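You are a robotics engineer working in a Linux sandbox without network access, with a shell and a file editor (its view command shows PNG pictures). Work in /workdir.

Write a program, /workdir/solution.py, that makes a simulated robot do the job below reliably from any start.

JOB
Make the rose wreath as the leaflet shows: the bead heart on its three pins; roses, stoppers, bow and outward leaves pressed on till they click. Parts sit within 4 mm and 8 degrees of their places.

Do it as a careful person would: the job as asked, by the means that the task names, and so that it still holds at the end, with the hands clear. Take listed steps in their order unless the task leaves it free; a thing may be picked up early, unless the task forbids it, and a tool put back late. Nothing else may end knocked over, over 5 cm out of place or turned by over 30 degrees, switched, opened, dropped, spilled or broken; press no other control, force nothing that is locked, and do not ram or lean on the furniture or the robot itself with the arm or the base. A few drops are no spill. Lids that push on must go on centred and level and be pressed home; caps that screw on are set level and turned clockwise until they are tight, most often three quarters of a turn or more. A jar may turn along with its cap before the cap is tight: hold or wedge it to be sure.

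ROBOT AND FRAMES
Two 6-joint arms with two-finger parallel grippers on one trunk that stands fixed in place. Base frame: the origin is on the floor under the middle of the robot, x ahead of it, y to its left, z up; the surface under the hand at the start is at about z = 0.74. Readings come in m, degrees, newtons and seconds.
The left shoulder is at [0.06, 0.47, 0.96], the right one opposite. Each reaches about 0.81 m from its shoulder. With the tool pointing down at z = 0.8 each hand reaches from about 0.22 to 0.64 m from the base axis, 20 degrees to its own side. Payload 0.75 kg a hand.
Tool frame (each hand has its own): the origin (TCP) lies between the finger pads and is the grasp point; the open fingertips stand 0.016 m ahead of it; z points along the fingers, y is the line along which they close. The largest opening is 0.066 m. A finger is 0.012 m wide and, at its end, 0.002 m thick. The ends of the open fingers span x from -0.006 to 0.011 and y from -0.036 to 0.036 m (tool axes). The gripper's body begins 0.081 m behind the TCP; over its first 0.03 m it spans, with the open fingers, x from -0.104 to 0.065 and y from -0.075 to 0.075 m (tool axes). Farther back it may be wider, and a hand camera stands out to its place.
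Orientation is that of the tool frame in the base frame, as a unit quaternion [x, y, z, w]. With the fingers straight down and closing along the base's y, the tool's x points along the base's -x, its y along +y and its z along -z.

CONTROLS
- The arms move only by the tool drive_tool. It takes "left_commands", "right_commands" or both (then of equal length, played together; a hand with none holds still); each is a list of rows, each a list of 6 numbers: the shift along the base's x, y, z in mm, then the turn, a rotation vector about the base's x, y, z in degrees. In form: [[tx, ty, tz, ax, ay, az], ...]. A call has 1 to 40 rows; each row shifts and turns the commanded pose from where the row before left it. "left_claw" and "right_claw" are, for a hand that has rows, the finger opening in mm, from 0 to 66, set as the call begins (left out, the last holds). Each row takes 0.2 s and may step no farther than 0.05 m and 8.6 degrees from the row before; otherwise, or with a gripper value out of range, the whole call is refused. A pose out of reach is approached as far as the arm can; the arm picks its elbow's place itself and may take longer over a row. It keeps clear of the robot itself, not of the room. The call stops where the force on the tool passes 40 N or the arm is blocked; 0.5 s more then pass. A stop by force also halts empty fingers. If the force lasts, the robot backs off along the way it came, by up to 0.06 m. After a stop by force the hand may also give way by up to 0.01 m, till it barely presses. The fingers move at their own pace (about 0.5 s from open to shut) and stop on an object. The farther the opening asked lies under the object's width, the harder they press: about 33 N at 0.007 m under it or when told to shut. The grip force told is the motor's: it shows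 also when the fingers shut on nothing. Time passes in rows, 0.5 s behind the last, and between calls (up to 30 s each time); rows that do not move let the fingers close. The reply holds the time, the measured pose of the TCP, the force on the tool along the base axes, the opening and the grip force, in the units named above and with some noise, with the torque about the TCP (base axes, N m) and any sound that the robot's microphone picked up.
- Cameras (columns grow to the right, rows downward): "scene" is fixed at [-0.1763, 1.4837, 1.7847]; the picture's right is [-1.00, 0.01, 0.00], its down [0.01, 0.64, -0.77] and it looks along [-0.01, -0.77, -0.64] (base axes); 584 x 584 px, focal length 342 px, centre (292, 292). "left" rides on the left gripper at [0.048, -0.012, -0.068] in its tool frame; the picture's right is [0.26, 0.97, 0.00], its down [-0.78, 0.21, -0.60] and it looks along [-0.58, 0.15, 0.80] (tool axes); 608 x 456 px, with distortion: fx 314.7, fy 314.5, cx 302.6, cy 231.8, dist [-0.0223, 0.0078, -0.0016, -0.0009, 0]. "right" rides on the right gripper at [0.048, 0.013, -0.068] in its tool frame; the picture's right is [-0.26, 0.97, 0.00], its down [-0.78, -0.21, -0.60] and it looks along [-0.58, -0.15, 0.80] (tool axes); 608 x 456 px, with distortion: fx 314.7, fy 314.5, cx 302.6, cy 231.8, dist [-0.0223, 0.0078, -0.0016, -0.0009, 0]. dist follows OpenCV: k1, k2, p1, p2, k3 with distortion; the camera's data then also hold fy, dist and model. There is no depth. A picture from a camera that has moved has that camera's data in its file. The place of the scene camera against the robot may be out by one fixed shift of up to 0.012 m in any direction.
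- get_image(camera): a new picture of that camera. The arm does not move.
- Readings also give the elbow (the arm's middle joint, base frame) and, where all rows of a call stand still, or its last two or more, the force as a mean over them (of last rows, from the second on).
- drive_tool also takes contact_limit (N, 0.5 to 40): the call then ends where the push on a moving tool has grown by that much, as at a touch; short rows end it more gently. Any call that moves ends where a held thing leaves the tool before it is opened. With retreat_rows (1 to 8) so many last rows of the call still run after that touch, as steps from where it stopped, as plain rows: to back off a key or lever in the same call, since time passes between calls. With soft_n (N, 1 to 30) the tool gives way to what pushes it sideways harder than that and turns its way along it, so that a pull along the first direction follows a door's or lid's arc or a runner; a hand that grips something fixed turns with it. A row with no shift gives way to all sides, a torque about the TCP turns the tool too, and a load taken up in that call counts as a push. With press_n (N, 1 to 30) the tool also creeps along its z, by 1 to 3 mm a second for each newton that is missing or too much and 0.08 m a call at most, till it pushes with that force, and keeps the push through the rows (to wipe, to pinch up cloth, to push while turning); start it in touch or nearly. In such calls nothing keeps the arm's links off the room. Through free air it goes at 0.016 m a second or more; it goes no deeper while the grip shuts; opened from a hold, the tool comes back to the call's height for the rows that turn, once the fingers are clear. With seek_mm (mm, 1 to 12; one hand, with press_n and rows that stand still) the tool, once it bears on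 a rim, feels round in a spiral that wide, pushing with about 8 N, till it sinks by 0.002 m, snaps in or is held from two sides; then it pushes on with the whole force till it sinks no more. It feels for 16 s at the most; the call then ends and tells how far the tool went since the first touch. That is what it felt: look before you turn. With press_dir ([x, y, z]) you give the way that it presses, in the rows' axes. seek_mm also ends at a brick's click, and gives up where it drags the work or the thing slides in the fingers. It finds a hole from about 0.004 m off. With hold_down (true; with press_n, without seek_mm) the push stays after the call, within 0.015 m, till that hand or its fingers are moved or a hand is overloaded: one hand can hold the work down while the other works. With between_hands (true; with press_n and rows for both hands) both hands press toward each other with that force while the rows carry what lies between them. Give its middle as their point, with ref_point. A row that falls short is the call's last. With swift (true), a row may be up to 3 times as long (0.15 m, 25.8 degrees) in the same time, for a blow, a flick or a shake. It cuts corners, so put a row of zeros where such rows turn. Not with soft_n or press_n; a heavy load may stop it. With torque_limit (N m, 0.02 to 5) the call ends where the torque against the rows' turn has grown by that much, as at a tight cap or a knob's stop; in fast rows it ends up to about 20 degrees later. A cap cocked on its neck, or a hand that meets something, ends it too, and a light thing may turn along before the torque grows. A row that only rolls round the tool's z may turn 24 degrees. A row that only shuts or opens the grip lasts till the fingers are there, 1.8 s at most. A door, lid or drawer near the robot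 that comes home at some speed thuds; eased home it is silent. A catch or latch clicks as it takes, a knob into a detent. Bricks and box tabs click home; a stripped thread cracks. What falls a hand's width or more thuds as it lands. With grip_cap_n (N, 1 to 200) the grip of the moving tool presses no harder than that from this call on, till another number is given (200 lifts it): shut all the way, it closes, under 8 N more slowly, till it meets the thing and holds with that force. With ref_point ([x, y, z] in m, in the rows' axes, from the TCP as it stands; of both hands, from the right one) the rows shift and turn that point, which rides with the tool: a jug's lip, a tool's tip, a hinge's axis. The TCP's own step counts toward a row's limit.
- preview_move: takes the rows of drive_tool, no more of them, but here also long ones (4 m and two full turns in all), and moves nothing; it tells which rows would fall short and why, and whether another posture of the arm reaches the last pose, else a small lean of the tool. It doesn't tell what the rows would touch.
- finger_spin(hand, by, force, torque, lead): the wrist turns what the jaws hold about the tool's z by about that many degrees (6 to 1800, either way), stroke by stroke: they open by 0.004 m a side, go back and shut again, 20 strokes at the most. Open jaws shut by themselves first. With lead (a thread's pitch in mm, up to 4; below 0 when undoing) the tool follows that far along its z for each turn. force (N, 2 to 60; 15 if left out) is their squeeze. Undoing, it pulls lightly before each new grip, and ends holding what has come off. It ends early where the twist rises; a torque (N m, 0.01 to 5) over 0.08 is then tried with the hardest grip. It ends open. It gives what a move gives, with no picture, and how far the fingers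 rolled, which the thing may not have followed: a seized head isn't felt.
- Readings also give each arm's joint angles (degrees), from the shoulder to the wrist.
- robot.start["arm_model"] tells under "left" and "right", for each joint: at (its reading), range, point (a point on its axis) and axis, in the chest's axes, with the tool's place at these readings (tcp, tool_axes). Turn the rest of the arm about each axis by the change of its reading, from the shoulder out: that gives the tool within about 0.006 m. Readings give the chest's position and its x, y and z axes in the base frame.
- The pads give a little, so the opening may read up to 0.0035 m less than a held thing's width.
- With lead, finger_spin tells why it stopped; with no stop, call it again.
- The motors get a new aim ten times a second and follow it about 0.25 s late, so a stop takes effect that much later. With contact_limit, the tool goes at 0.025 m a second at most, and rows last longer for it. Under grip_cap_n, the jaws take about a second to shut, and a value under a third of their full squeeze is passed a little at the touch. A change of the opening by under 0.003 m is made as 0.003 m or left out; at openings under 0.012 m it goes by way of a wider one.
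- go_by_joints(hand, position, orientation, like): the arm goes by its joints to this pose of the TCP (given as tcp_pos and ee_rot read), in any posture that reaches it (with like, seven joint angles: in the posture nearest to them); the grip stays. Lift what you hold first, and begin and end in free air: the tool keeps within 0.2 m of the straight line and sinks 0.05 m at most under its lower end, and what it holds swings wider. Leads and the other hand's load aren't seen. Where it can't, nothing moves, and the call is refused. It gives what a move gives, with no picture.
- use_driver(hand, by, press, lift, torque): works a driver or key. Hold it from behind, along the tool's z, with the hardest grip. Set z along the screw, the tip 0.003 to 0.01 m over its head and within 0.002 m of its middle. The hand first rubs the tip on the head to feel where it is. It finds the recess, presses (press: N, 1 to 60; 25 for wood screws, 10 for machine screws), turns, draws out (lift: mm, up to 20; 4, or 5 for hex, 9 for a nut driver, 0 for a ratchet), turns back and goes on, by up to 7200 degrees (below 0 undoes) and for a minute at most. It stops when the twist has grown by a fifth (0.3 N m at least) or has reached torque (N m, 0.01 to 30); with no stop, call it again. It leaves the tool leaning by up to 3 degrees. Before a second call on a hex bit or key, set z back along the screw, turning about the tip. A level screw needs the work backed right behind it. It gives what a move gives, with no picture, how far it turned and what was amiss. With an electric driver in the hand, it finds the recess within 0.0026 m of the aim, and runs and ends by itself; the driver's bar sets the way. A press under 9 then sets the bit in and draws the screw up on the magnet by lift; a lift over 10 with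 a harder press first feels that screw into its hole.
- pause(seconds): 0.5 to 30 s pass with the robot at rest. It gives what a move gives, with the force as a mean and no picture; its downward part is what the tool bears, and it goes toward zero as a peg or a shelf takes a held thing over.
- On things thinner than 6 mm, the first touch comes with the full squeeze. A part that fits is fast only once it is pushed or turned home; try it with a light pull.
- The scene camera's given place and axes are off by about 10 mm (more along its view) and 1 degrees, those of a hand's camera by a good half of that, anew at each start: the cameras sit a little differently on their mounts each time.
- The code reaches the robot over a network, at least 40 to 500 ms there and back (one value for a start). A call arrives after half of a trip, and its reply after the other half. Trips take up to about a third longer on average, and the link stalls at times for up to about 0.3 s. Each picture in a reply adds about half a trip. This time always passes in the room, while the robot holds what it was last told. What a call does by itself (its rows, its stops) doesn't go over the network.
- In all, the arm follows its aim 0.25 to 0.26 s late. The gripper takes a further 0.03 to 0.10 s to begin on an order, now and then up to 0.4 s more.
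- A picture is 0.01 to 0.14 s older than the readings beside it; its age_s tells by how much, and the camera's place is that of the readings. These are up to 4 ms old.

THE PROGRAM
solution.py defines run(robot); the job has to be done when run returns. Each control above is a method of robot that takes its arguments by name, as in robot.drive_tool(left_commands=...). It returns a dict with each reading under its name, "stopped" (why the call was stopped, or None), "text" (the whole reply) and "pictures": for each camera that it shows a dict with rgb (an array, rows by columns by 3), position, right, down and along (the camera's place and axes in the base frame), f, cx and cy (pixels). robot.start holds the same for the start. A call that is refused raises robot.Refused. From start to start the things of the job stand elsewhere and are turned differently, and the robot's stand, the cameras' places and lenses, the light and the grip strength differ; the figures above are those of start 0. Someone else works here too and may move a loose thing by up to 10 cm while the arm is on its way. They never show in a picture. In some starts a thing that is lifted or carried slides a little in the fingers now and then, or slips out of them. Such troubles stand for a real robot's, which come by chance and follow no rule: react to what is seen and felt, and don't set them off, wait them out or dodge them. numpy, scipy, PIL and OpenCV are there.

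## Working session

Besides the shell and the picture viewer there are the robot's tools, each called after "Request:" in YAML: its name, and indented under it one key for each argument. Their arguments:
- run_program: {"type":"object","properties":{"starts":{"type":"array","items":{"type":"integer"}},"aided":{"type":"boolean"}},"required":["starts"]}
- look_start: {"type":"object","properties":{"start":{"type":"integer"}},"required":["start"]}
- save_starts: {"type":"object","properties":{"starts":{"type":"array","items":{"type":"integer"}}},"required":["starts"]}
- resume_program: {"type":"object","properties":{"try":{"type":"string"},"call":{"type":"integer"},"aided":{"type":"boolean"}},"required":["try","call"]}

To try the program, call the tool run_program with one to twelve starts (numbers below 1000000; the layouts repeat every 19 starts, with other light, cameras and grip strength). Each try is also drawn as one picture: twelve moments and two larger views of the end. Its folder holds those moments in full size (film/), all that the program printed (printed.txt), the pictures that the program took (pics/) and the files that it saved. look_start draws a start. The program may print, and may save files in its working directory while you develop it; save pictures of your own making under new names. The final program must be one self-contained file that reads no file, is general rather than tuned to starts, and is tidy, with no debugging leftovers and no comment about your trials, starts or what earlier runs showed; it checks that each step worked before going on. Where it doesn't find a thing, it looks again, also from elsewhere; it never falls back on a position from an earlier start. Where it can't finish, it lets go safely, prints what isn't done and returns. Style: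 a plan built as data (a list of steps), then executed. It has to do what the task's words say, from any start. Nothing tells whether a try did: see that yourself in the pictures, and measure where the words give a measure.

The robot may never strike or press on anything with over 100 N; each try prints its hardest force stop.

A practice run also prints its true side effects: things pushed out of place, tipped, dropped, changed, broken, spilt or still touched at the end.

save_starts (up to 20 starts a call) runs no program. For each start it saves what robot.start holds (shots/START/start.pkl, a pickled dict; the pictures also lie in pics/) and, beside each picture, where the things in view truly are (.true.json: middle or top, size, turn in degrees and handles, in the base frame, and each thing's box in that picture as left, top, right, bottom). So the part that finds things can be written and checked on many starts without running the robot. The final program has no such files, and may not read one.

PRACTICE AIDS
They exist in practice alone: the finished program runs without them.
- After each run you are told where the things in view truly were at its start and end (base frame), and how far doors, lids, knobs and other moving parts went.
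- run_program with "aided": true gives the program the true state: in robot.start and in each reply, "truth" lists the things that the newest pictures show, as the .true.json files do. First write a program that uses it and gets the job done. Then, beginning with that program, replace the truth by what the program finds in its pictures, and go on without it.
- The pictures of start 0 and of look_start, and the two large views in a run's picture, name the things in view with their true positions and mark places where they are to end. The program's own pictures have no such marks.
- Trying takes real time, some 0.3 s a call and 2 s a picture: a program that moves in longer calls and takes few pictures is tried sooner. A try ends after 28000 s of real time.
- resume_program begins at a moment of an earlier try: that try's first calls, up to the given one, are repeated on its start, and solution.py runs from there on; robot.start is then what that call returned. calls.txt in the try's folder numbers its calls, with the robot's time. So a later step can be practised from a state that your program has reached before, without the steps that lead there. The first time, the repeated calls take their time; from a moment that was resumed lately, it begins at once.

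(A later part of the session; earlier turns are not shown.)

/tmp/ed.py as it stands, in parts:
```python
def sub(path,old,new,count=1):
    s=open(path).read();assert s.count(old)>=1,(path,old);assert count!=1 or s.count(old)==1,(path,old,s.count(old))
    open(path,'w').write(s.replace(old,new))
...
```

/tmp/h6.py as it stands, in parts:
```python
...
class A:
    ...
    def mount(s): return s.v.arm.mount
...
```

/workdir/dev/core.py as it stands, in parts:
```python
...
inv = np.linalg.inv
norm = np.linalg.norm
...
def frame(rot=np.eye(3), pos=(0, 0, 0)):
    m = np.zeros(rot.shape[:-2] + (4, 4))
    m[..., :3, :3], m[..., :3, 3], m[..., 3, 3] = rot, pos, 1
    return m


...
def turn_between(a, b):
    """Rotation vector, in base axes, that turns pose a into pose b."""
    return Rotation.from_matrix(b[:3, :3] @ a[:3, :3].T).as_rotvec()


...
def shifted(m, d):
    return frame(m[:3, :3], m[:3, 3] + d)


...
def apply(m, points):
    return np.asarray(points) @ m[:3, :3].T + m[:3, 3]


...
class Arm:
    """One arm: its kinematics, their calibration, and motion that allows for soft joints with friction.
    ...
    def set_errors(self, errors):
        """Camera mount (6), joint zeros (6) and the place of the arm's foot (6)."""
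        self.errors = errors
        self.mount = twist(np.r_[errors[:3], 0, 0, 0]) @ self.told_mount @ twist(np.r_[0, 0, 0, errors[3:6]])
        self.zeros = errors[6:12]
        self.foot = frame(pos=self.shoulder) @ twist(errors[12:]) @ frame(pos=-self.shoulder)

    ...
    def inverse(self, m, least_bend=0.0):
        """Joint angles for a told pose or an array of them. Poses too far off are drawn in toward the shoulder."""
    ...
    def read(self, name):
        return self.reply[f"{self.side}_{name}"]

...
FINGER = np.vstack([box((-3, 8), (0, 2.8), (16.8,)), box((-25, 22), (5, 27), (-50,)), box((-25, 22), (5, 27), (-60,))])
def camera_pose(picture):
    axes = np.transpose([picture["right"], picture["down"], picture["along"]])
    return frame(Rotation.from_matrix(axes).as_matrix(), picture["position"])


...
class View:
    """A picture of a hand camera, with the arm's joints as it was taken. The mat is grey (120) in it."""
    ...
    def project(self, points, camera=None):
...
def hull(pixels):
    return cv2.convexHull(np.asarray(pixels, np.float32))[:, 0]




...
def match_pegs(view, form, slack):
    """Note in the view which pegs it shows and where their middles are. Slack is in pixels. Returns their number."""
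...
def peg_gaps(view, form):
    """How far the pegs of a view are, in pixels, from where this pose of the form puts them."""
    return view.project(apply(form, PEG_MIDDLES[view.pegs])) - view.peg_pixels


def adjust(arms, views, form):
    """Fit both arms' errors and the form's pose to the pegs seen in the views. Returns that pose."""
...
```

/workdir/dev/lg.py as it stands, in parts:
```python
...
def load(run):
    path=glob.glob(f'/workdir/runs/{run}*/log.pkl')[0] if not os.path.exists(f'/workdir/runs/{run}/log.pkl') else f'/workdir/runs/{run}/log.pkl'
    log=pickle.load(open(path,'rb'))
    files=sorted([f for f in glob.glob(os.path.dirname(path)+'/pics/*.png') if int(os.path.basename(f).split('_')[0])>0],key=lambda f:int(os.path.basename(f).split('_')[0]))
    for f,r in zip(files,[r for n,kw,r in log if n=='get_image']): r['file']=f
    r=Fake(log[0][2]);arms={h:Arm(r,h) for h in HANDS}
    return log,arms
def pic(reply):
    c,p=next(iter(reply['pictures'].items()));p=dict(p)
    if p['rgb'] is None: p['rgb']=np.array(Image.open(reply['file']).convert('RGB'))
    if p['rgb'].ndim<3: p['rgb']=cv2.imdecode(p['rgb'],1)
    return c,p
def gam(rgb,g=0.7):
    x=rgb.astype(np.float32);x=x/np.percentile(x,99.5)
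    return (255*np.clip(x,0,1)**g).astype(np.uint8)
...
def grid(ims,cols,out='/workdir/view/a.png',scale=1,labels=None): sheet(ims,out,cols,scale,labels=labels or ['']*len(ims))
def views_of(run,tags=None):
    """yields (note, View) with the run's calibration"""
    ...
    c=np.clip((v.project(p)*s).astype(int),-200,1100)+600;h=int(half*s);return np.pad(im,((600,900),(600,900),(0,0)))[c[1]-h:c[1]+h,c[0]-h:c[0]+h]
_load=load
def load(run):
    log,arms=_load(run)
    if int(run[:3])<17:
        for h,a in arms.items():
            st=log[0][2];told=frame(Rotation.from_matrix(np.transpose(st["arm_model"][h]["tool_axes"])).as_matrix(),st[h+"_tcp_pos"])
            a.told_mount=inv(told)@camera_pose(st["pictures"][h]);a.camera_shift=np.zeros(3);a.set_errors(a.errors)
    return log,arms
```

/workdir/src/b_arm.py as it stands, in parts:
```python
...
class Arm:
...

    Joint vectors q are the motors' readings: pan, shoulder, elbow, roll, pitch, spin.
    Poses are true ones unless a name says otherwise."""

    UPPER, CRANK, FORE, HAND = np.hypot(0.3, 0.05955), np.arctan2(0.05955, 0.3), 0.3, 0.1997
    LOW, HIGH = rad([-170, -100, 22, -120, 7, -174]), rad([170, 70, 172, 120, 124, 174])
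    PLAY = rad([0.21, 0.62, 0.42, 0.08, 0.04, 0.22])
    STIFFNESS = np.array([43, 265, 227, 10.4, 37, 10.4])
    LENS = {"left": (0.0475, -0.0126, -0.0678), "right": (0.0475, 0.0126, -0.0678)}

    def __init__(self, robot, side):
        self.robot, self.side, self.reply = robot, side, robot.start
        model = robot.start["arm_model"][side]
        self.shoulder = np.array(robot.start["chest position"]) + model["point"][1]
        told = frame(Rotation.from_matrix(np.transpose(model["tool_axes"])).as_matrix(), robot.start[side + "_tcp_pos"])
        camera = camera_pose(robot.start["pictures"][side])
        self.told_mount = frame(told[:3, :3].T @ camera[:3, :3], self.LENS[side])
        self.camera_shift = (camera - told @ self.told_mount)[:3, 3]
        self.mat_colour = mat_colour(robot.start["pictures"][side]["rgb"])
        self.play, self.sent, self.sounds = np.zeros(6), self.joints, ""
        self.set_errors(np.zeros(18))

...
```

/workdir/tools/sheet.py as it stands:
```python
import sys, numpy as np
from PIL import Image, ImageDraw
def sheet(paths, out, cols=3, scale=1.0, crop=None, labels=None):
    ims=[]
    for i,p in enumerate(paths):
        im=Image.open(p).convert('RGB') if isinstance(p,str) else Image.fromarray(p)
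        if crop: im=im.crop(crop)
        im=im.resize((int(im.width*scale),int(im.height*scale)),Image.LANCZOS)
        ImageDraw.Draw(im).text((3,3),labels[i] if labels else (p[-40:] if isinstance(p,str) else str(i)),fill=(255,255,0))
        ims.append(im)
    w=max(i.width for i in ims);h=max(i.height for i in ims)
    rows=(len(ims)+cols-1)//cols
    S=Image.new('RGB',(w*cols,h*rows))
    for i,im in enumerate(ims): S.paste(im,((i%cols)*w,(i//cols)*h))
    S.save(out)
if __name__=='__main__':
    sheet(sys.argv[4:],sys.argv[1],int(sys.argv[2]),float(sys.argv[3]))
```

```bash
cd /workdir && grep -E "from \[|inspect|shut| at \[|snap$" runs/026_start81/out.txt | cut -c1-150 | head -90; cat src/c_view.py | sed -n 1,75p
```

```text
red rose [30.0, 27.0] right from [432.0, -276.0] cost 2.29 lean 27.0 via None call 90
   inspect [5.39, 3.8] 0.89 197
   at [-0.39, -0.02, -0.19] 0.6 
   shut [4.36, -0.36, -1.1] [-0.01, 0.34, 0.19] 0.75 w 43.2 g 33.0 grip [9.38, -1.07, 33.52]
     press 8 [-2.5, -1.69, 1.82] rot [-1.0, 0.8, 0.5] F [0.4, 1.3, 7.2] snap
red rose [30.0, -27.0] right from [250.0, -338.0] cost 0.77 lean 16.0 via None call 147
   inspect [1.84, -0.36] 0.91 161
   at [-0.83, 0.72, -0.51] 0.6 
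   shut [1.96, -1.34, -2.89] [-1.05, -1.25, 113.05] 0.44 w 43.2 g 32.9 grip [3.12, -0.35, 37.97]
red rose [30.0, -27.0] right from [256.0, -342.0] cost 1.25 lean 16.0 via None call 277
   inspect [1.47, 0.47] 0.91 183
   at [-0.67, -0.22, -0.35] 0.6 
   shut [2.25, -0.43, -2.75] [0.37, -1.28, 0.41] 0.38 w 42.8 g 32.7 grip [2.45, -1.6, 37.75]
red rose [30.0, -27.0] right from [262.0, -348.0] cost 1.33 lean 10.0 via None call 406
   inspect [0.36, 1.51] 0.94 210
   at [-1.46, 0.85, -0.15] 1 
   shut [-0.46, -2.05, -0.27] [-0.02, 0.07, -0.06] 0.81 w 43.2 g 33.0 grip [-2.98, -0.9, 35.32]
     press 4 [-4.35, -4.37, 0.34] rot [-1.3, 1.3, -0.0] F [-1.1, -0.2, 5.2] snap
cream rose [82.0, 36.0] left from [254.0, -158.0] cost 5.07 lean 27.0 via None call 497
   inspect [0.85, 2.51] 0.9 148
   at [0.99, 0.13, -1.2] 1 
   shut [-0.31, -0.54, -0.37] [0.12, -0.19, 0.21] 0.72 w 43.6 g 33.4 grip [14.11, -0.16, 32.25]
     press 4 [-0.4, 1.87, 1.77] rot [0.8, -1.5, 0.2] F [2.2, -1.8, 8.4] snap
cream rose [82.0, -36.0] right from [348.0, -196.0] cost 2.61 lean 22.0 via None call 551
   inspect [-0.88, 3.85] 0.92 192
   at [-1.21, -0.56, -0.4] 1 
   shut [5.24, -0.59, -1.1] [-0.3, -0.56, -0.01] 0.66 w 43.6 g 32.5 grip [8.63, -0.9, 33.89]
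     press 12 [-4.07, 0.86, 0.99] rot [0.9, 1.6, -1.3] F [4.6, 3.3, 13.6] snap
cream rose [-61.0, 0.0] right from [348.0, -400.0] cost 0.23 lean 8.0 via None call 591
   inspect [4.32, 1.08] 0.94 165
   at [0.37, -0.42, 0.73] 0.6 
   shut [5.32, -1.85, -0.02] [-0.07, -0.07, 0.07] 0.74 w 43.2 g 33.4 grip [0.15, -0.89, 36.42]
     press 4 [-2.78, -0.58, 0.77] rot [-0.1, 0.5, 0.2] F [0.1, 2.8, 6.6] snap
pink rose [-19.0, -28.0] right from [454.0, -372.0] cost 1.17 lean 8.0 via None call 621
   inspect [4.31, 0.77] 0.93 189
   at [1.09, 0.5, 0.74] 1 
   shut [0.99, -1.49, -0.3] [-0.23, 0.34, 0.28] 0.79 w 42.8 g 33.2 grip [7.45, -0.83, 34.73]
     press 4 [-2.01, -1.06, 1.89] rot [-0.4, 0.6, -0.6] F [-1.0, -3.1, 7.7] snap
pink rose [-19.0, 28.0] right from [544.0, -230.0] cost 4.86 lean 16.0 via None call 646
   inspect [0.81, 0.55] 0.94 171
   at [-0.6, 0.4, -0.23] 0.6 
   shut [0.62, -2.17, -0.87] [-0.36, 0.05, 0.76] 0.72 w 42.8 g 32.8 grip [9.19, -0.8, 33.32]
     down [-2.61, -0.28, 1.88] rot [-1.4, 0.6, -0.1] F [-5.0, -10.6, 4.2] snap
pink rose [27.0, -80.0] right from [590.0, -340.0] cost 0.05 lean 8.0 via None call 675
   inspect [2.63, 0.85] 0.94 173
   at [0.5, 0.91, 0.31] 0.6 
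   shut [0.19, -1.72, -0.45] [-0.07, 0.16, 0.1] 0.78 w 43.2 g 33.1 grip [7.0, -0.89, 34.58]
     press 12 [-2.97, 0.31, 1.85] rot [-0.8, 0.8, 0.2] F [4.2, 5.3, 14.7] snap
pink rose [27.0, 80.0] right from [460.0, -150.0] cost 5.11 lean 0.0 via [228.0, 20.0] call 731
   inspect [2.12, -2.37] 0.94 204
   at [-0.84, -0.48, -0.92] 0.6 
   shut [-0.51, -0.67, -0.17] [0.02, 0.19, -0.61] 0.87 w 43.6 g 32.4 grip [1.56, -0.94, 34.57]
pink rose [27.0, 80.0] left from [227.6, 19.1] cost 0.08 lean 8.0 via None call 749
   inspect [6.9, -2.29] 0.92 208
   at [0.19, 0.59, -0.7] 1 
   shut [0.34, -0.04, -0.14] [-0.01, -0.1, -0.27] 0.83 w 43.6 g 32.6 grip [6.11, 0.12, 34.88]
     press 4 [-1.65, 1.88, 0.31] rot [0.3, -0.0, 0.1] F [1.5, -1.0, 5.9] snap
pink rose [78.0, -91.0] right from [252.0, -238.0] cost 2.34 lean 10.0 via None call 774
   inspect [0.82, -1.96] 0.94 203
   at [-0.09, -0.37, 0.36] 1 
   shut [0.03, -3.27, 0.08] [0.07, -0.01, 0.1] 0.86 w 43.6 g 33.1 grip [-4.54, -0.66, 35.73]
     press 12 [-1.34, -5.01, 0.39] rot [-3.3, -0.6, 0.3] F [-2.8, -1.8, 11.2] snap
pink rose [78.0, 91.0] right from [346.0, -288.0] cost 5.13 lean 0.0 via [228.0, 20.0] call 812
   inspect [1.49, 1.88] 0.94 178
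   at [-0.53, -1.14, 0.16] 1 
   shut [-0.42, 0.19, -0.07] [-0.05, 0.09, 0.02] 0.81 w 43.2 g 33.5 grip [1.98, -0.7, 35.4]
pink rose [78.0, 91.0] left from [228.97, 20.13] cost 0.12 lean 0.0 via None call 829
   inspect [6.76, -2.27] 0.92 183
   at [0.46, -0.27, 0.16] 0.6 
   shut [-0.0, -0.18, 0.02] [-0.01, -0.06, 0.25] 0.81 w 43.2 g 33.2 grip [2.53, 0.51, 35.84]
     press 12 [0.09, -0.6, 0.48] rot [0.1, -0.0, 0.4] F [4.5, -3.2, 13.6] snap
bead heart [0.0, 0.0] left from [339.35, 421.15] cost 6.07 lean 7.0 via None call 859
   inspect [0.75, -0.07] 0.93 328
   at [0.96, -0.61, 0.81] 1 
   at [0.57, 0.43, 0.17] 1 
   shut [0.14, 0.33, 0.03] [-0.1, 0.16, -0.11] 0.86 w 13.0 g 32.6 grip [40.77, -72.57, 28.98]
stopper [123.0, 0.0] left from [550.0, 428.0] cost 4.26 lean 16.0 via None call 896
   inspect [1.21, 0.89] 0.92 46
   at [0.84, -0.45, 0.9] 1 
   shut [0.24, 0.02, 0.17] [0.02, 0.04, 0.19] 0.84 w 16.6 g 33.0 grip [8.12, 0.2, 23.21]
     press 4 [-0.18, 0.35, 0.93] rot [-0.2, 0.4, 0.0] F [1.2, -1.2, 9.8] snap
stopper [-46.0, 85.0] left from [426.0, 388.0] cost 0.43 lean 0.0 via None call 920
   inspect [1.34, -0.19] 0.94 42
   at [0.73, -0.68, 0.19] 1 
   shut [-0.18, -0.21, 0.12] [-0.01, 0.06, 0.04] 0.81 w 16.6 g 33.2 grip [3.27, 0.32, 23.9]
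     press 8 [-0.01, 0.52, 1.0] rot [0.2, 0.1, 0.1] F [0.5, 0.3, 9.9] snap
stopper [-46.0, -85.0] left from [588.0, 148.0] cost 1.15 lean 16.0 via None call 944
   inspect [0.24, 0.81] 0.92 48
   at [-0.02, -0.01, 0.12] 0.6 
   shut [-0.4, 0.26, 0.15] [0.03, 0.02, -0.04] 0.87 w 16.6 g 33.0 grip [6.93, 0.09, 22.94]
# ---------------------------------------------------------------- pictures

# One finger in the tool's frame, y counted from its inner face.
FINGER = np.vstack([box((-3, 8), (0, 2.8), (16.8,)), box((-25, 22), (5, 27), (-50,)), box((-25, 22), (5, 27), (-60,))])


def camera_pose(picture):
    axes = np.transpose([picture["right"], picture["down"], picture["along"]])
    return frame(Rotation.from_matrix(axes).as_matrix(), picture["position"])


def tints(rgb):
    """How much warmer than grey a colour is, and how much greener, whatever its brightness."""
    r, g, b = np.moveaxis(np.log(rgb + 6.0), -1, 0)
    return r - b, g - (r + b) / 2


def mat_colour(rgb):
    """The colour of the work mat: the bluest of the well-lit surfaces."""
    colours = blur(rgb.astype(np.float32), 2)[::4, ::4].reshape(-1, 3)
    warm, green = tints(colours)
    own = colours.mean(1) > 0.45 * np.percentile(colours.mean(1), 95)
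    own &= warm < np.percentile(warm[own], 3) + 0.16
    own &= green < np.percentile(green[own], 10) + 0.05
    return np.median(colours[own], 0)


class View:
    """A picture of a hand camera, with the arm's joints as it was taken. The mat is grey (120) in it."""

    def __init__(self, arm, picture):
        self.arm, self.raw = arm, picture["rgb"]
        self.joints = arm.inverse(shifted(camera_pose(picture), -arm.camera_shift) @ inv(arm.told_mount))
        self.opening = arm.read("grip_width")
        self.focal = np.array([picture["f"], picture["fy"]])
        self.centre = np.array([picture["cx"], picture["cy"]]) - 0.5
        self.dist = np.array(picture["dist"][:4])
        self.refresh()
        fingers = [(FINGER + (0, self.opening / 2, 0)) * (1, side, 1) for side in (1, -1)]
        self.fingers = cv2.dilate(self.cover(fingers, self.tool), disc(9))
        self.hidden = self.fingers

    def hide(self, mask):
        self.hidden = self.hidden | mask

    def refresh(self):
        self.tool = self.arm.pose_at(self.joints)
        self.camera = self.tool @ self.arm.mount

    @property
    def rgb(self):
        return self.raw * (120 / self.arm.mat_colour).astype(np.float32)

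    def project(self, points, camera=None):
        camera = self.camera if camera is None else camera
        p = (np.asarray(points) - camera[:3, 3]) @ camera[:3, :3]
        x, y = (np.clip(p[..., i] / np.maximum(p[..., 2], 1e-3), -9, 9) for i in (0, 1))
        k1, k2, p1, p2 = self.dist
        r2 = np.minimum(x * x + y * y, 4)
        k = 1 + k1 * r2 + k2 * r2 * r2
        bent = [x * k + 2 * p1 * x * y + p2 * (r2 + 2 * x * x), y * k + p1 * (r2 + 2 * y * y) + 2 * p2 * x * y]
        return np.stack(bent, -1) * self.focal + self.centre

    def rays(self, pixels):
        flat = (np.reshape(pixels, (-1, 1, 2)) - self.centre) / self.focal
        flat = cv2.undistortPoints(flat, np.eye(3), self.dist).reshape(-1, 2)
        return np.c_[flat, np.ones(len(flat))] @ self.camera[:3, :3].T

    def on_plane(self, pixels, z):
        d = self.rays(pixels)
        return self.camera[:3, 3] + d * ((z - self.camera[2, 3]) / np.minimum(d[:, 2], -1e-3))[:, None]

    def inside(self, pixels, border=3):
        size = np.array(self.raw.shape[1::-1])
        return ((pixels > border) & (pixels < size - 1 - border)).all(-1)
```

```bash
cd /workdir && cat > /tmp/v81.py <<'E'
import sys;sys.path.insert(0,'/workdir/dev')
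from lg import *
ims=[]
for run,side in (('026_start81','right'),('026_start79','right')):
    vs,arms,form=views_of(run,['shut','hover'])
    vs=[v for v in vs if v.arm.side==side]
    for v in vs[:2]:
        fingers=[(FINGER+(0,v.opening/2,0))*(1,s,1) for s in (1,-1)]
        im=cv2.resize(gam(v.rgb,0.6),None,fx=1,fy=1)
        for f in fingers:
            P=v.project(apply(v.tool,f))
            cv2.polylines(im,[hull(P).astype(np.int32)],True,(0,255,0),1)
        ims.append(im)
grid(ims,2)
E
python3 /tmp/v81.py
```

```text
(no output)
```

View /workdir/view/a.png

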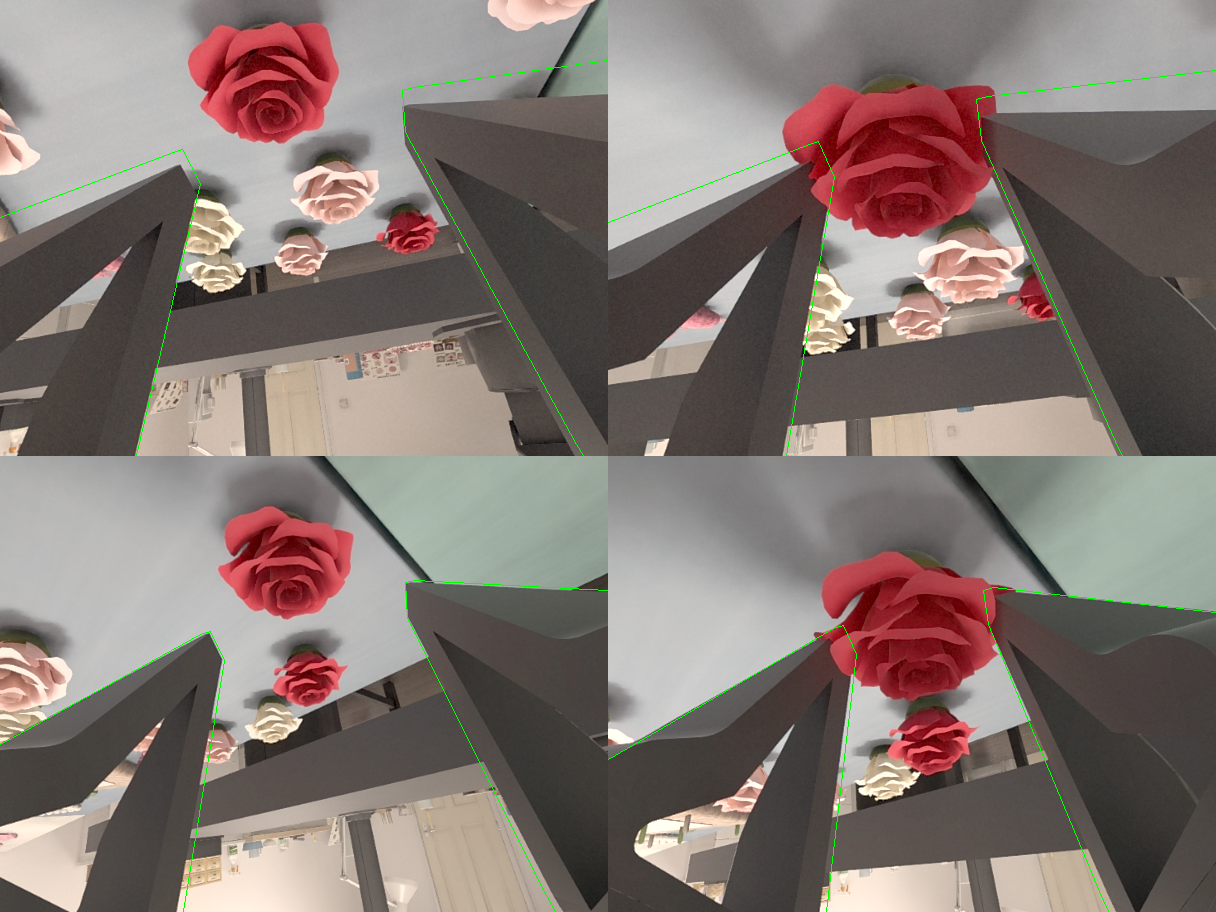

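```bash
cd /workdir && sed -n 75,117p src/c_view.py; sed -n 1,125p src/f_find.py
```

```text
        return ((pixels > border) & (pixels < size - 1 - border)).all(-1)

    def cover(self, pieces, pose):
        """Mask of the pixels that these convex pieces cover."""
        mask = np.zeros(self.raw.shape[:2], np.uint8)
        for piece in pieces:
            corners = hull(self.project(apply(pose, piece)))
            cv2.fillConvexPoly(mask, np.round(corners * 16).astype(np.int32), 1, shift=4)
        return mask

    def tinted(self, warm, green):
        """Mask of the pixels whose tints lie in these ranges."""
        smooth = blur(self.rgb, 0.9)
        w, g = tints(smooth)
        return np.float32((warm[0] < w) & (w < warm[1]) & (green[0] < g) & (g < green[1]) & (smooth.max(2) > 38))

    def coloured(self, look):
        """How far each pixel speaks for a thing, from 0 to 1. Overexposure bleaches colours, so there it is open."""
        bleached = self.tinted((look.warm[0] - 0.2, look.warm[1]), (look.green[0] - 0.03, look.green[1] + 0.15))
        return np.maximum(self.tinted(look.warm, look.green), 0.6 * bleached * (self.raw[..., 0] > 245))


def sample(image, pixels):
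    pixels = np.asarray(pixels, np.float32)
    if not pixels.size:
        return np.zeros(pixels.shape[:-1] + image.shape[2:], image.dtype)
    grid = pixels.reshape(len(pixels), -1, 2)
    values = cv2.remap(image, grid[..., 0], grid[..., 1], cv2.INTER_LINEAR, borderMode=cv2.BORDER_REPLICATE)
    return values.reshape(pixels.shape[:-1] + image.shape[2:])


def disc(size):
    return cv2.getStructuringElement(cv2.MORPH_ELLIPSE, (size, size))


def blur(image, sigma):
    return cv2.GaussianBlur(image, (0, 0), sigma)


def hull(pixels):
    return cv2.convexHull(np.asarray(pixels, np.float32))[:, 0]


# ---------------------------------------------------------------- finding things

CELL = 0.002
Fit = namedtuple("Fit", "pose quality seen")
ON_BENCH = np.array([0.01, 0.01, 1e-5, 1e-4, 1e-4, 0.3])


class Area:
    """A rectangle of the bench, as a grid of cells: rows along x, columns along y."""

    def __init__(self, low, high):
        self.low = np.array(low[:2], float)
        self.points = np.stack(np.meshgrid(*[np.arange(a, b, CELL) for a, b in zip(self.low, high)], indexing="ij"), -1)

    @classmethod
    def around(cls, pos, reach):
        return cls(pos[:2] - reach, pos[:2] + reach)

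    def plan(self, views, images, height):
        """The images of the views laid on a level plane: their sum, and how many show each cell."""
        total, count = np.zeros((2, *self.points.shape[:2]), np.float32)
        for view, image in zip(views, images):
            eye = view.camera[:3, 3]
            reach = 1.6 * (eye[2] - TABLE - height)
            (i, k), (j, m) = self.cells([eye - reach, eye + reach])
            if i < k and j < m:
                points = self.points[i:k + 1, j:m + 1]
                pixels = view.project(np.dstack([points, np.full(points.shape[:2], TABLE + height)]))
                near = norm(points - eye[:2], axis=2) < reach
                seen = near & view.inside(pixels) & (sample(view.hidden, pixels) == 0)
                total[i:k + 1, j:m + 1] += sample(image, pixels) * seen
                count[i:k + 1, j:m + 1] += seen
        return total, count

    def cells(self, points):
        index = np.round((np.asarray(points)[..., :2] - self.low) / CELL).astype(int)
        return tuple(np.moveaxis(np.clip(index, 0, np.array(self.points.shape[:2]) - 1), -1, 0))


def footprint(pieces, yaw):
    half = int(max(norm(piece[:, :2], axis=1).max() for piece in pieces) / CELL) + 8
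    mask = np.zeros((2 * half + 1,) * 2, np.uint8)
    for piece in pieces:
        cells = hull((piece @ rot_z(yaw).T)[:, 1::-1] / CELL + half)
        cv2.fillConvexPoly(mask, np.round(cells * 16).astype(np.int32), 1, shift=4)
    return mask


@functools.cache
def stencils(kind):
    """For each turn of a thing, weights that add up its footprint and take off a band around it."""
    look, result = LOOKS[kind], []
    for yaw in np.arange(look.turns) * 2 * np.pi / look.turns:
        inner = footprint(look.pieces, yaw)
        band = cv2.dilate(inner, disc(13)) - cv2.dilate(inner, disc(3))
        result.append((yaw, (inner / inner.sum() - band / band.sum()).astype(np.float32)))
    return result


def best_matches(area, evidence, patterns, least):
    """Poses at which one of the patterns matches the evidence best, with their scores, the best first."""
    if evidence.max() <= 0:
        return []
    score, yaws = np.full(evidence.shape, -1.0, np.float32), np.zeros(evidence.shape)
    for yaw, pattern in patterns:
        match = cv2.filter2D(evidence.astype(np.float32), -1, pattern, borderType=cv2.BORDER_CONSTANT)
        yaws[match > score] = yaw
        score = np.maximum(score, match)
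    peaks = np.argwhere((score > least) & (score == cv2.dilate(score, disc(15))))
    found = [(score[i, j], level(*area.points[i, j], TABLE, yaws[i, j])) for i, j in peaks]
    return sorted(found, key=lambda match: -match[0])


def spot(views, kind, area, least):
    """Rough poses of upright things of this kind, by colour and footprint."""
    look = LOOKS[kind]
    total, count = area.plan(views, [view.coloured(look) - 0.5 for view in views], look.plane)
    return best_matches(area, total / np.maximum(count, 1), stencils(kind), least)


def resting(kind, rot):
    """The pose in which a part with this turn touches the plane z = 0, with its middle over the origin."""
    pieces = LOOKS[kind].pieces
    points = np.vstack(CALYX + BLOOM if pieces is ROSE else pieces) @ rot.T
    return frame(rot, -np.r_[points.mean(0)[:2], points[:, 2].min()])


def lying(views, kind, point):
    """How a round part rests near a point of the bench, upright or not, and how well its colours bear that out."""
    look, results = LOOKS[kind], []
    middle, shifts = point + (0, 0, look.plane), Area.around(np.zeros(2), 0.044).points @ np.eye(2, 3)
    layers = [(view, view.project(middle + shifts) - view.project(middle), 2 * view.coloured(look) - 1,
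               4 * view.tinted(*CALYX_TINTS) - 2) for view in views]
    for tilt in look.tilts:
        for yaw in rad(np.arange(0, 360, 8 if tilt % 180 else 360)):
            pose = level(*point, yaw) @ resting(kind, rot_x(rad(tilt)))
            score, area = np.zeros(shifts.shape[:2]), 1e-9
            for view, moves, coloured, green in layers:
                body, calyx = view.cover(look.pieces, pose), view.cover(CALYX if look.pieces is ROSE else [], pose)
                if apply(inv(pose), view.camera[:3, 3])[2] > 0:
                    calyx &= 1 - body
                scale = norm(view.camera[:3, 3] - middle) ** 2
                area += (body & (1 - view.hidden)).sum() * scale
                for mask, evidence in ((body & (1 - calyx), coloured), (calyx, green)):
                    x, y, w, h = cv2.boundingRect(mask)
                    if w:
                        stamp = np.float32(mask[y:y + h, x:x + w])
                        sums = cv2.filter2D(evidence * (1 - view.hidden), -1, stamp, anchor=(0, 0))
                        score += sample(sums, moves + (x, y)) * scale
            results.append((score.max(), area, shifted(pose, shifts.reshape(-1, 3)[score.argmax()])))
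    score, area, pose = max(results, key=lambda result: result[0])
    return pose, score / area


def lying_stopper(views, point):
    """How a stopper rests at a point: its outline tells the axis, and the dark mouth which end is which."""
    sights, results = [Sight(view, STOPPER, LOOKS["stopper"].mix) for view in views], []
    for tilt, yaw in [(0, 0), (180, 0)] + [(90, yaw) for yaw in range(0, 360, 30)]:
        pivot = level(*point[:2], TABLE, rad(yaw))
        pose, score, _ = fit(sights, pivot @ resting("stopper", rot_x(rad(tilt))), ON_BENCH, (8, 5, 3, 3), pivot)
        for view in views:
            eye, red = apply(inv(pose), view.camera[:3, 3]), blur(view.rgb[..., 0], 0.5) + 1
            mouth, rim = (sample(red, view.project(apply(pose, circle(radius, n=12)))) for radius in (0.001, 0.0055))
            score += 0.3 * max(-eye[2] / norm(eye) - 0.25, 0) * (0.8 - mouth.min() / np.median(rim))
        results.append((score, pose))
```

```bash
cd /workdir && cat > /tmp/c81.py <<'E'
import sys;sys.path.insert(0,'/workdir/dev')
from lg import *
for run in ('026_start81','026_start79'):
    log,arms=load(run)
    print(run,[ (h,(a.camera_shift*1e3).round(1)) for h,a in arms.items()])
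    k=0
    for n,kw,r in log:
        if n in('drive_tool','pause'):
            for a in arms.values(): a.reply=r
        elif n=='get_image':
            c,p=next(iter(r['pictures'].items()));a=arms[c]
            j=a.inverse(shifted(camera_pose(p),-a.camera_shift)@inv(a.told_mount))
            k+=1
            if c=='right' and k<22: print(k,np.degrees(j).round(0),np.degrees(j-a.joints).round(2))
E
python3 /tmp/c81.py
```

```text
026_start81 [('left', array([0.4, 0.3, 1.1])), ('right', array([-3.7,  1.2, -2.5]))]
10 [59. 48. 38. -0. 94.  1.] [-0.18 -0.85  1.63 -0.06 -0.75 -0.26]
11 [ 57.  49.  38.  -6.  94. -51.] [-0.5  -0.68  1.28  0.06 -0.62 -0.45]
12 [ 51.  45.  39.  -1.  94. -97.] [-0.65  0.44 -0.86  0.05  0.48 -0.59]
13 [ 57.  30.  88.   9.  42. -31.] [-0.4  -0.13  0.49  0.28 -0.33 -0.62]
14 [ 62.  32.  85. -18.  43.  41.] [-0.12  0.05  0.17 -0.06 -0.17 -0.02]
15 [ 66.  46.  38.  -1.  95. 100.] [-0.    0.79 -1.45 -0.08  0.68 -0.04]
16 [61. 51. 34.  3. 96. 55.] [ 0.01 -0.23  0.45  0.04 -0.29 -0.  ]
17 [ 59.  50.  40.  -1. 108.   2.] [-0.25 -1.15  2.03  0.1  -0.85 -0.23]
18 [ 52.  53.  43.   1.  78. -25.] [-0.34 -0.59  1.27  0.08 -0.66 -0.37]
19 [43. 34. 46. -5. 95. 31.] [-0.03 -0.06  0.2  -0.02 -0.05 -0.06]
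20 [16.  5. 87. -1. 80.  6.] [-0.07 -0.02  0.16  0.05 -0.14 -0.16]
21 [ 34. -31. 123.  -2.  85.  23.] [-0.07 -0.09  0.1  -0.03 -0.   -0.02]
026_start79 [('left', array([ 0.1, -0.5,  0.7])), ('right', array([ 1. ,  0.2, -0. ]))]
10 [59. 47. 40. -0. 93.  2.] [ 0.01 -0.08  0.19 -0.01 -0.1   0.07]
11 [ 57.  49.  39.  -6.  97. -54.] [ 0.04  0.    0.04 -0.01  0.03 -0.01]
12 [ 52.  49.  33.  -2. 100. -99.] [ 0.04 -0.04  0.12 -0.1  -0.11 -0.02]
13 [ 58.  34.  83.   7.  48. -34.] [ 0.06  0.01  0.02 -0.14  0.05  0.18]
14 [60. 30. 97. -9. 20.  5.] [ 0.06  0.05 -0.04 -0.24  0.03  0.25]
15 [ 62.  36.  78. -19.  50.  35.] [ 0.1   0.08 -0.03 -0.18  0.02  0.17]
16 [65. 48. 36. -3. 98. 95.] [ 0.06  0.07 -0.06  0.04  0.03  0.04]
17 [61. 50. 38.  1. 98. 50.] [ 0.    0.05  0.01  0.01 -0.04  0.02]
18 [ 60.  51.  42.  -3. 110.  -1.] [ 0.04 -0.02  0.11 -0.04 -0.01  0.04]
19 [ 53.  57.  36.  -1.  84. -28.] [ 0.05  0.18 -0.25 -0.08  0.19  0.05]
20 [43. 33. 48. -7. 98. 27.] [ 0.07 -0.2   0.37 -0.02 -0.22  0.18]
21 [16.  5. 88. -3. 83.  1.] [ 0.01 -0.07  0.1   0.04  0.01 -0.09]
```

```bash
cd /workdir && cat > /tmp/c81b.py <<'E'
import sys;sys.path.insert(0,'/workdir/dev')
from lg import *
import glob
for run in ['026_start81','026_start79','026_start85','026_start77','024_start64','026_start76','024_start66','022_start54']:
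    log,arms=load(run);D={h:[] for h in arms}
    for n,kw,r in log:
        if n in('drive_tool','pause'):
            for a in arms.values(): a.reply=r
        elif n=='get_image':
            c,p=next(iter(r['pictures'].items()));a=arms[c]
            T=frame(Rotation.from_quat(a.read("ee_rot")).as_matrix(), a.read("tcp_pos"))
            D[c].append((T,camera_pose(p)))
    for h,a in arms.items():
        if len(D[h])<5: continue
        A=np.vstack([np.c_[T[:3,:3],np.eye(3)] for T,C in D[h]]);b=np.concatenate([(C-T)[:3,3] for T,C in D[h]])
        x=np.linalg.lstsq(A,b,rcond=None)[0];res=(A@x-b).reshape(-1,3)
        rot=np.array([turn_between(T@a.told_mount,C) for T,C in D[h]])
        x2=np.linalg.lstsq(A[:,:3],b,rcond=None)[0];res2=(A[:,:3]@x2-b).reshape(-1,3)
        print(run,h,'m-LENS',((x[:3]-Arm.LENS[h])*1e3).round(1),'s',(x[3:]*1e3).round(1),'used',(a.camera_shift*1e3).round(1),'res',(res.std(0)*1e3).round(2),'res m only',(res2.std(0)*1e3).round(2),'rot',np.degrees(rot.std(0)).round(2))
print(log[0][2].keys()); print([k for n,kw,r in log if n=='get_image' for k in r][:30])
E
python3 /tmp/c81b.py
```

```text
026_start81 left m-LENS [ 0.  -0.  -0.1] s [0.4 0.2 0.9] used [0.4 0.3 1.1] res [0.16 0.17 0.15] res m only [0.24 0.24 0.16] rot [0.05 0.05 0.05]
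026_start81 right m-LENS [3.2 0.8 2.4] s [-0.8  0.5 -0.3] used [-3.7  1.2 -2.5] res [0.17 0.17 0.14] res m only [0.29 0.3  0.14] rot [0.05 0.05 0.05]
026_start79 left m-LENS [ 0.   0.  -0.1] s [ 0.  -0.4  0.7] used [ 0.1 -0.5  0.7] res [0.17 0.16 0.16] res m only [0.19 0.2  0.16] rot [0.06 0.07 0.05]
026_start79 right m-LENS [0. 0. 0.] s [ 0.7  0.3 -0.2] used [ 1.   0.2 -0. ] res [0.18 0.13 0.17] res m only [0.36 0.2  0.19] rot [0.06 0.06 0.05]
026_start85 left m-LENS [-0.   0.  -0.2] s [-0.4 -0.5  1.1] used [-0.4 -0.3  1.2] res [0.14 0.16 0.14] res m only [0.23 0.24 0.14] rot [0.09 0.1  0.04]
026_start85 right m-LENS [ 0.  -0.  -0.1] s [ 1.2 -0.4 -0.5] used [ 1.  -0.4 -0.5] res [0.17 0.15 0.17] res m only [0.43 0.5  0.17] rot [0.07 0.09 0.05]
026_start77 left m-LENS [ 0.   0.1 -0.2] s [ 0.4 -0.1  0.8] used [ 0.2 -0.4  0.9] res [0.17 0.17 0.16] res m only [0.23 0.23 0.17] rot [0.05 0.06 0.05]
026_start77 right m-LENS [ 0.  -0.  -0.3] s [-0.1  0.9 -0.5] used [-0.   0.7 -0.3] res [0.16 0.15 0.18] res m only [0.28 0.28 0.18] rot [0.06 0.06 0.05]
024_start64 left m-LENS [0. 0. 0.] s [0.4 0.3 1. ] used [0.3 0.2 0.8] res [0.16 0.13 0.16] res m only [0.23 0.23 0.17] rot [0.07 0.08 0.07]
024_start64 right m-LENS [ 0.  -0.  -0.1] s [-0.8  0.4 -0.4] used [-0.6  0.5 -0.2] res [0.15 0.14 0.18] res m only [0.32 0.36 0.18] rot [0.06 0.06 0.05]
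026_start76 left m-LENS [-0.   0.  -0.1] s [0.6 0.  1.2] used [0.8 0.2 1.3] res [0.18 0.17 0.17] res m only [0.27 0.3  0.18] rot [0.05 0.07 0.05]
026_start76 right m-LENS [ 0. -0. -0.] s [-0.4  1.1 -0.5] used [-0.3  0.9 -0.8] res [0.15 0.14 0.15] res m only [0.4  0.47 0.16] rot [0.05 0.06 0.04]
024_start66 left m-LENS [ 0.   0.  -0.2] s [-0.4  0.2  0.8] used [-0.6  0.5  1. ] res [0.16 0.16 0.17] res m only [0.21 0.22 0.16] rot [0.05 0.05 0.05]
024_start66 right m-LENS [ 0.  -0.  -0.2] s [ 0.  -0.9 -0.4] used [-0.  -0.7 -0.2] res [0.17 0.16 0.14] res m only [0.35 0.36 0.15] rot [0.04 0.05 0.04]
022_start54 left m-LENS [ 0.   0.  -0.1] s [-0.4  0.4  1. ] used [-0.5  0.3  1. ] res [0.17 0.16 0.19] res m only [0.3  0.24 0.18] rot [0.06 0.06 0.04]
022_start54 right m-LENS [ 0.  -0.   0.2] s [-0.4 -0.8 -0.1] used [-0.1 -0.8 -0.4] res [0.16 0.17 0.14] res m only [0.41 0.27 0.2 ] rot [0.04 0.05 0.04]
dict_keys(['stopped', 'text', 'clock', 'left_tcp_pos', 'left_ee_rot', 'left_ft_force', 'left_wrist_torque', 'left_grip_width', 'left_grasp_force', 'left_joint angles', 'left_elbow', 'right_tcp_pos', 'right_ee_rot', 'right_ft_force', 'right_wrist_torque', 'right_grip_width', 'right_grasp_force', 'right_joint angles', 'right_elbow', 'chest position', 'chest axes', 'pictures', 'arm_model'])
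['stopped', 'taken', 'pictures', 'n', 'file', 'stopped', 'taken', 'pictures', 'n', 'file', 'stopped', 'taken', 'pictures', 'n', 'file', 'stopped', 'taken', 'pictures', 'n', 'file', 'stopped', 'taken', 'pictures', 'n', 'file', 'stopped', 'taken', 'pictures', 'n', 'file']
```

```bash
cd /workdir && cat > /tmp/c81c.py <<'E'
import sys;sys.path.insert(0,'/workdir/dev')
from lg import *
import lg
from multiprocessing import Pool
def one(run):
    out=[]
    for variant in 'abc':
        log,arms=load(run);views=[];form=None
        for n,kw,r in log:
            if n=='note' and kw['tag']=='calib': form=kw['form'];errs=kw['errors']
        for a,e in zip(arms.values(),errs): a.set_errors(e)
        for n,kw,r in log:
            if n=='note' and kw['tag']=='calib': break
            if n in('drive_tool','pause'):
                for a in arms.values(): a.reply=r
            elif n=='get_image':
                c,p=pic(r);a=arms[c];v=View(a,p)
                if match_pegs(v,form,70)>=6:
                    if variant=='b': v.joints=a.joints
                    if variant=='c': v.joints=a.inverse(frame(camera_pose(p)[:3,:3]@a.told_mount[:3,:3].T,a.read('tcp_pos')))
                    views.append(v)
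        if variant!='a':
            for h,a in arms.items():
                st=log[0][2];told=frame(Rotation.from_matrix(np.transpose(st["arm_model"][h]["tool_axes"])).as_matrix(),st[h+"_tcp_pos"])
                a.told_mount=inv(told)@camera_pose(st["pictures"][h])
        for a in arms.values(): a.set_errors(np.zeros(18))
        form=adjust(list(arms.values()),views,form)
        g=np.concatenate([norm(peg_gaps(v,form),axis=1) for v in views])
        out.append(f"{variant} med {np.median(g):.3f} "+' '.join(str(((a.mount[:3,3]-Arm.LENS[h])*1e3).round(1)) for h,a in arms.items()))
    return run+'\n   '+'\n   '.join(out)
with Pool(4) as p:
    for s in p.map(one,['026_start81','026_start79','026_start85','026_start77','024_start64','026_start76','024_start66','026_start83']): print(s)
log,arms=load('026_start81')
for n,kw,r in log:
    if n=='get_image':
        print({k:v for k,v in next(iter(r['pictures'].values())).items() if k!='rgb'});break
print(log[3][2].get('left_ee_rot'),log[0][2]['arm_model']['left']['tool_axes'])
E
nproc; OMP_NUM_THREADS=1 python3 /tmp/c81c.py
```

```text
2
026_start81
   a med 0.241 [ 0.6 -0.7 -5.7] [-15.   -1.6   1.3]
   b med 0.291 [-0.1 -0.8 -4.8] [-12.2  -0.3   4.3]
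   c med 0.242 [ 0.1 -1.  -4.9] [-12.   -0.5   4.1]
026_start79
   a med 0.263 [0.  0.9 0.2] [-2.7 -2.7 -4.5]
   b med 0.312 [0.2 1.3 0.1] [-2.9 -2.4 -4.2]
   c med 0.246 [0.5 1.3 0.1] [-2.8 -2.5 -4.4]
026_start85
   a med 0.308 [-8.  -0.2  3.6] [-0.3 -1.7  7.1]
   b med 0.261 [-7.1  0.2  4. ] [-0.3 -1.6  7.4]
   c med 0.270 [-7.4  0.   3.3] [ 0.1 -1.6  7.3]
026_start77
   a med 0.222 [-10.2   4.5   5.5] [-7.1  4.3  8.1]
   b med 0.304 [-9.6  4.5  4.7] [-7.4  3.7  8.2]
   c med 0.237 [-10.1   4.6   4.7] [-7.1  3.7  8.2]
024_start64
   a med 0.291 [-6.  -0.3 11.5] [-14.5  -5.4  12.8]
   b med 0.339 [-5.4 -0.3 11.9] [-14.6  -5.   12.5]
   c med 0.269 [-5.8 -0.4 11.6] [-14.7  -5.3  12.8]
026_start76
   a med 0.252 [ 3.9 -2.3 -1.4] [11.8  7.6 -7.8]
   b med 0.260 [ 4.3 -2.5 -0.7] [11.8  7.7 -7.9]
   c med 0.246 [ 4.1 -2.4 -0.7] [12.   7.7 -7.7]
024_start66
   a med 0.234 [ 1.4 -0.  -7.8] [-0.9 -1.9 -7.3]
   b med 0.272 [ 0.6 -0.4 -8.1] [-1.4 -1.8 -9.5]
   c med 0.252 [ 0.9 -0.4 -7.7] [-1.2 -2.2 -8.5]
026_start83
   a med 0.288 [7.6 0.7 0.5] [ 1.8  4.9 -4.8]
   b med 0.271 [7.5 0.9 1. ] [ 1.4  4.9 -5.3]
   c med 0.239 [7.7 0.8 0. ] [ 1.9  4.9 -5.1]
{'position': array([0.3299, 0.1353, 1.0066]), 'right': array([ 0.5443,  0.8388, -0.0111]), 'down': array([ 0.6872, -0.4383,  0.5794]), 'along': array([ 0.4811, -0.323 , -0.815 ]), 'f': 314.7, 'cx': 302.6, 'cy': 231.8, 'fy': 314.5, 'dist': array([-0.0223,  0.0078, -0.0016, -0.0009,  0.    ]), 'model': 'radial', 'age_s': 0.045}
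[0.405, 0.914, -0.004, -0.011] [[-0.9999, 0.0034, 0.0124], [0.0037, 0.9998, 0.0185], [-0.0123, 0.0185, -0.9998]]
```

```bash
cd /workdir && cat > /tmp/c81d.py <<'E'
import sys;sys.path.insert(0,'/workdir/dev')
from lg import *
import glob
allres=[]
for run in [os.path.basename(d) for d in sorted(glob.glob('/workdir/runs/02[4-6]_start*'))]:
    try: log,arms=load(run)
    except Exception as e: print(run,'no log');continue
    D={h:[] for h in arms}
    for n,kw,r in log:
        if n in('drive_tool','pause'):
            for a in arms.values(): a.reply=r
        elif n=='get_image':
            c,p=next(iter(r['pictures'].items()));a=arms[c]
            T=frame(Rotation.from_quat(a.read("ee_rot")).as_matrix(), a.read("tcp_pos"))
            D[c].append((T,camera_pose(p)))
    s=''
    for h,a in arms.items():
        if len(D[h])<5: continue
        A=np.vstack([np.c_[T[:3,:3],np.eye(3)] for T,C in D[h]]);b=np.concatenate([(C-T)[:3,3] for T,C in D[h]])
        x=np.linalg.lstsq(A,b,rcond=None)[0];res=norm((A@x-b).reshape(-1,3),axis=1);allres+=list(res)
        d=norm(x[:3]-Arm.LENS[h])*1e3
        if d>0.6 or res.max()>0.0008: print(run,h,((x[:3]-Arm.LENS[h])*1e3).round(1),'max res',round(res.max()*1e3,2))
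print(np.percentile(allres,[50,90,99,99.9,100])*1e3)
E
python3 /tmp/c81d.py
```

```text
024_start56 left [ 1.1 -0.3  0.7] max res 0.54
024_start56 right [ 0.1 -0.1  0.1] max res 0.82
024_start59 right [ 0.  0. -0.] max res 1.24
025_start72 left [-1.2  0.4  1.7] max res 0.54
026_start81 right [3.2 0.8 2.4] max res 0.51
[0.2469 0.4011 0.558  0.6746 1.2389]
```

```bash
cd /workdir && python3 - <<'E'
import sys
sys.path.insert(0,'/tmp')
from ed import *
sub('src/b_arm.py','''    LENS = {"left": (0.0475, -0.0126, -0.0678), "right": (0.0475, 0.0126, -0.0678)}
''','')
sub('src/b_arm.py','''        camera = camera_pose(robot.start["pictures"][side])
        self.told_mount = frame(told[:3, :3].T @ camera[:3, :3], self.LENS[side])
        self.camera_shift = (camera - told @ self.told_mount)[:3, 3]
''','''        self.told_mount = inv(told) @ camera_pose(robot.start["pictures"][side])
''')
sub('src/c_view.py','''        self.joints = arm.inverse(shifted(camera_pose(picture), -arm.camera_shift) @ inv(arm.told_mount))
''','''        told = camera_pose(picture) @ inv(arm.told_mount)  # the camera's axes are told more exactly than the tool's
        self.joints = arm.inverse(frame(told[:3, :3], arm.read("tcp_pos")))
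''')
s=open('dev/lg.py').read()
i=s.index('_load=load')
print(s[i:])
E
```

```text
_load=load
def load(run):
    log,arms=_load(run)
    if int(run[:3])<17:
        for h,a in arms.items():
            st=log[0][2];told=frame(Rotation.from_matrix(np.transpose(st["arm_model"][h]["tool_axes"])).as_matrix(),st[h+"_tcp_pos"])
            a.told_mount=inv(told)@camera_pose(st["pictures"][h]);a.camera_shift=np.zeros(3);a.set_errors(a.errors)
    return log,arms
```

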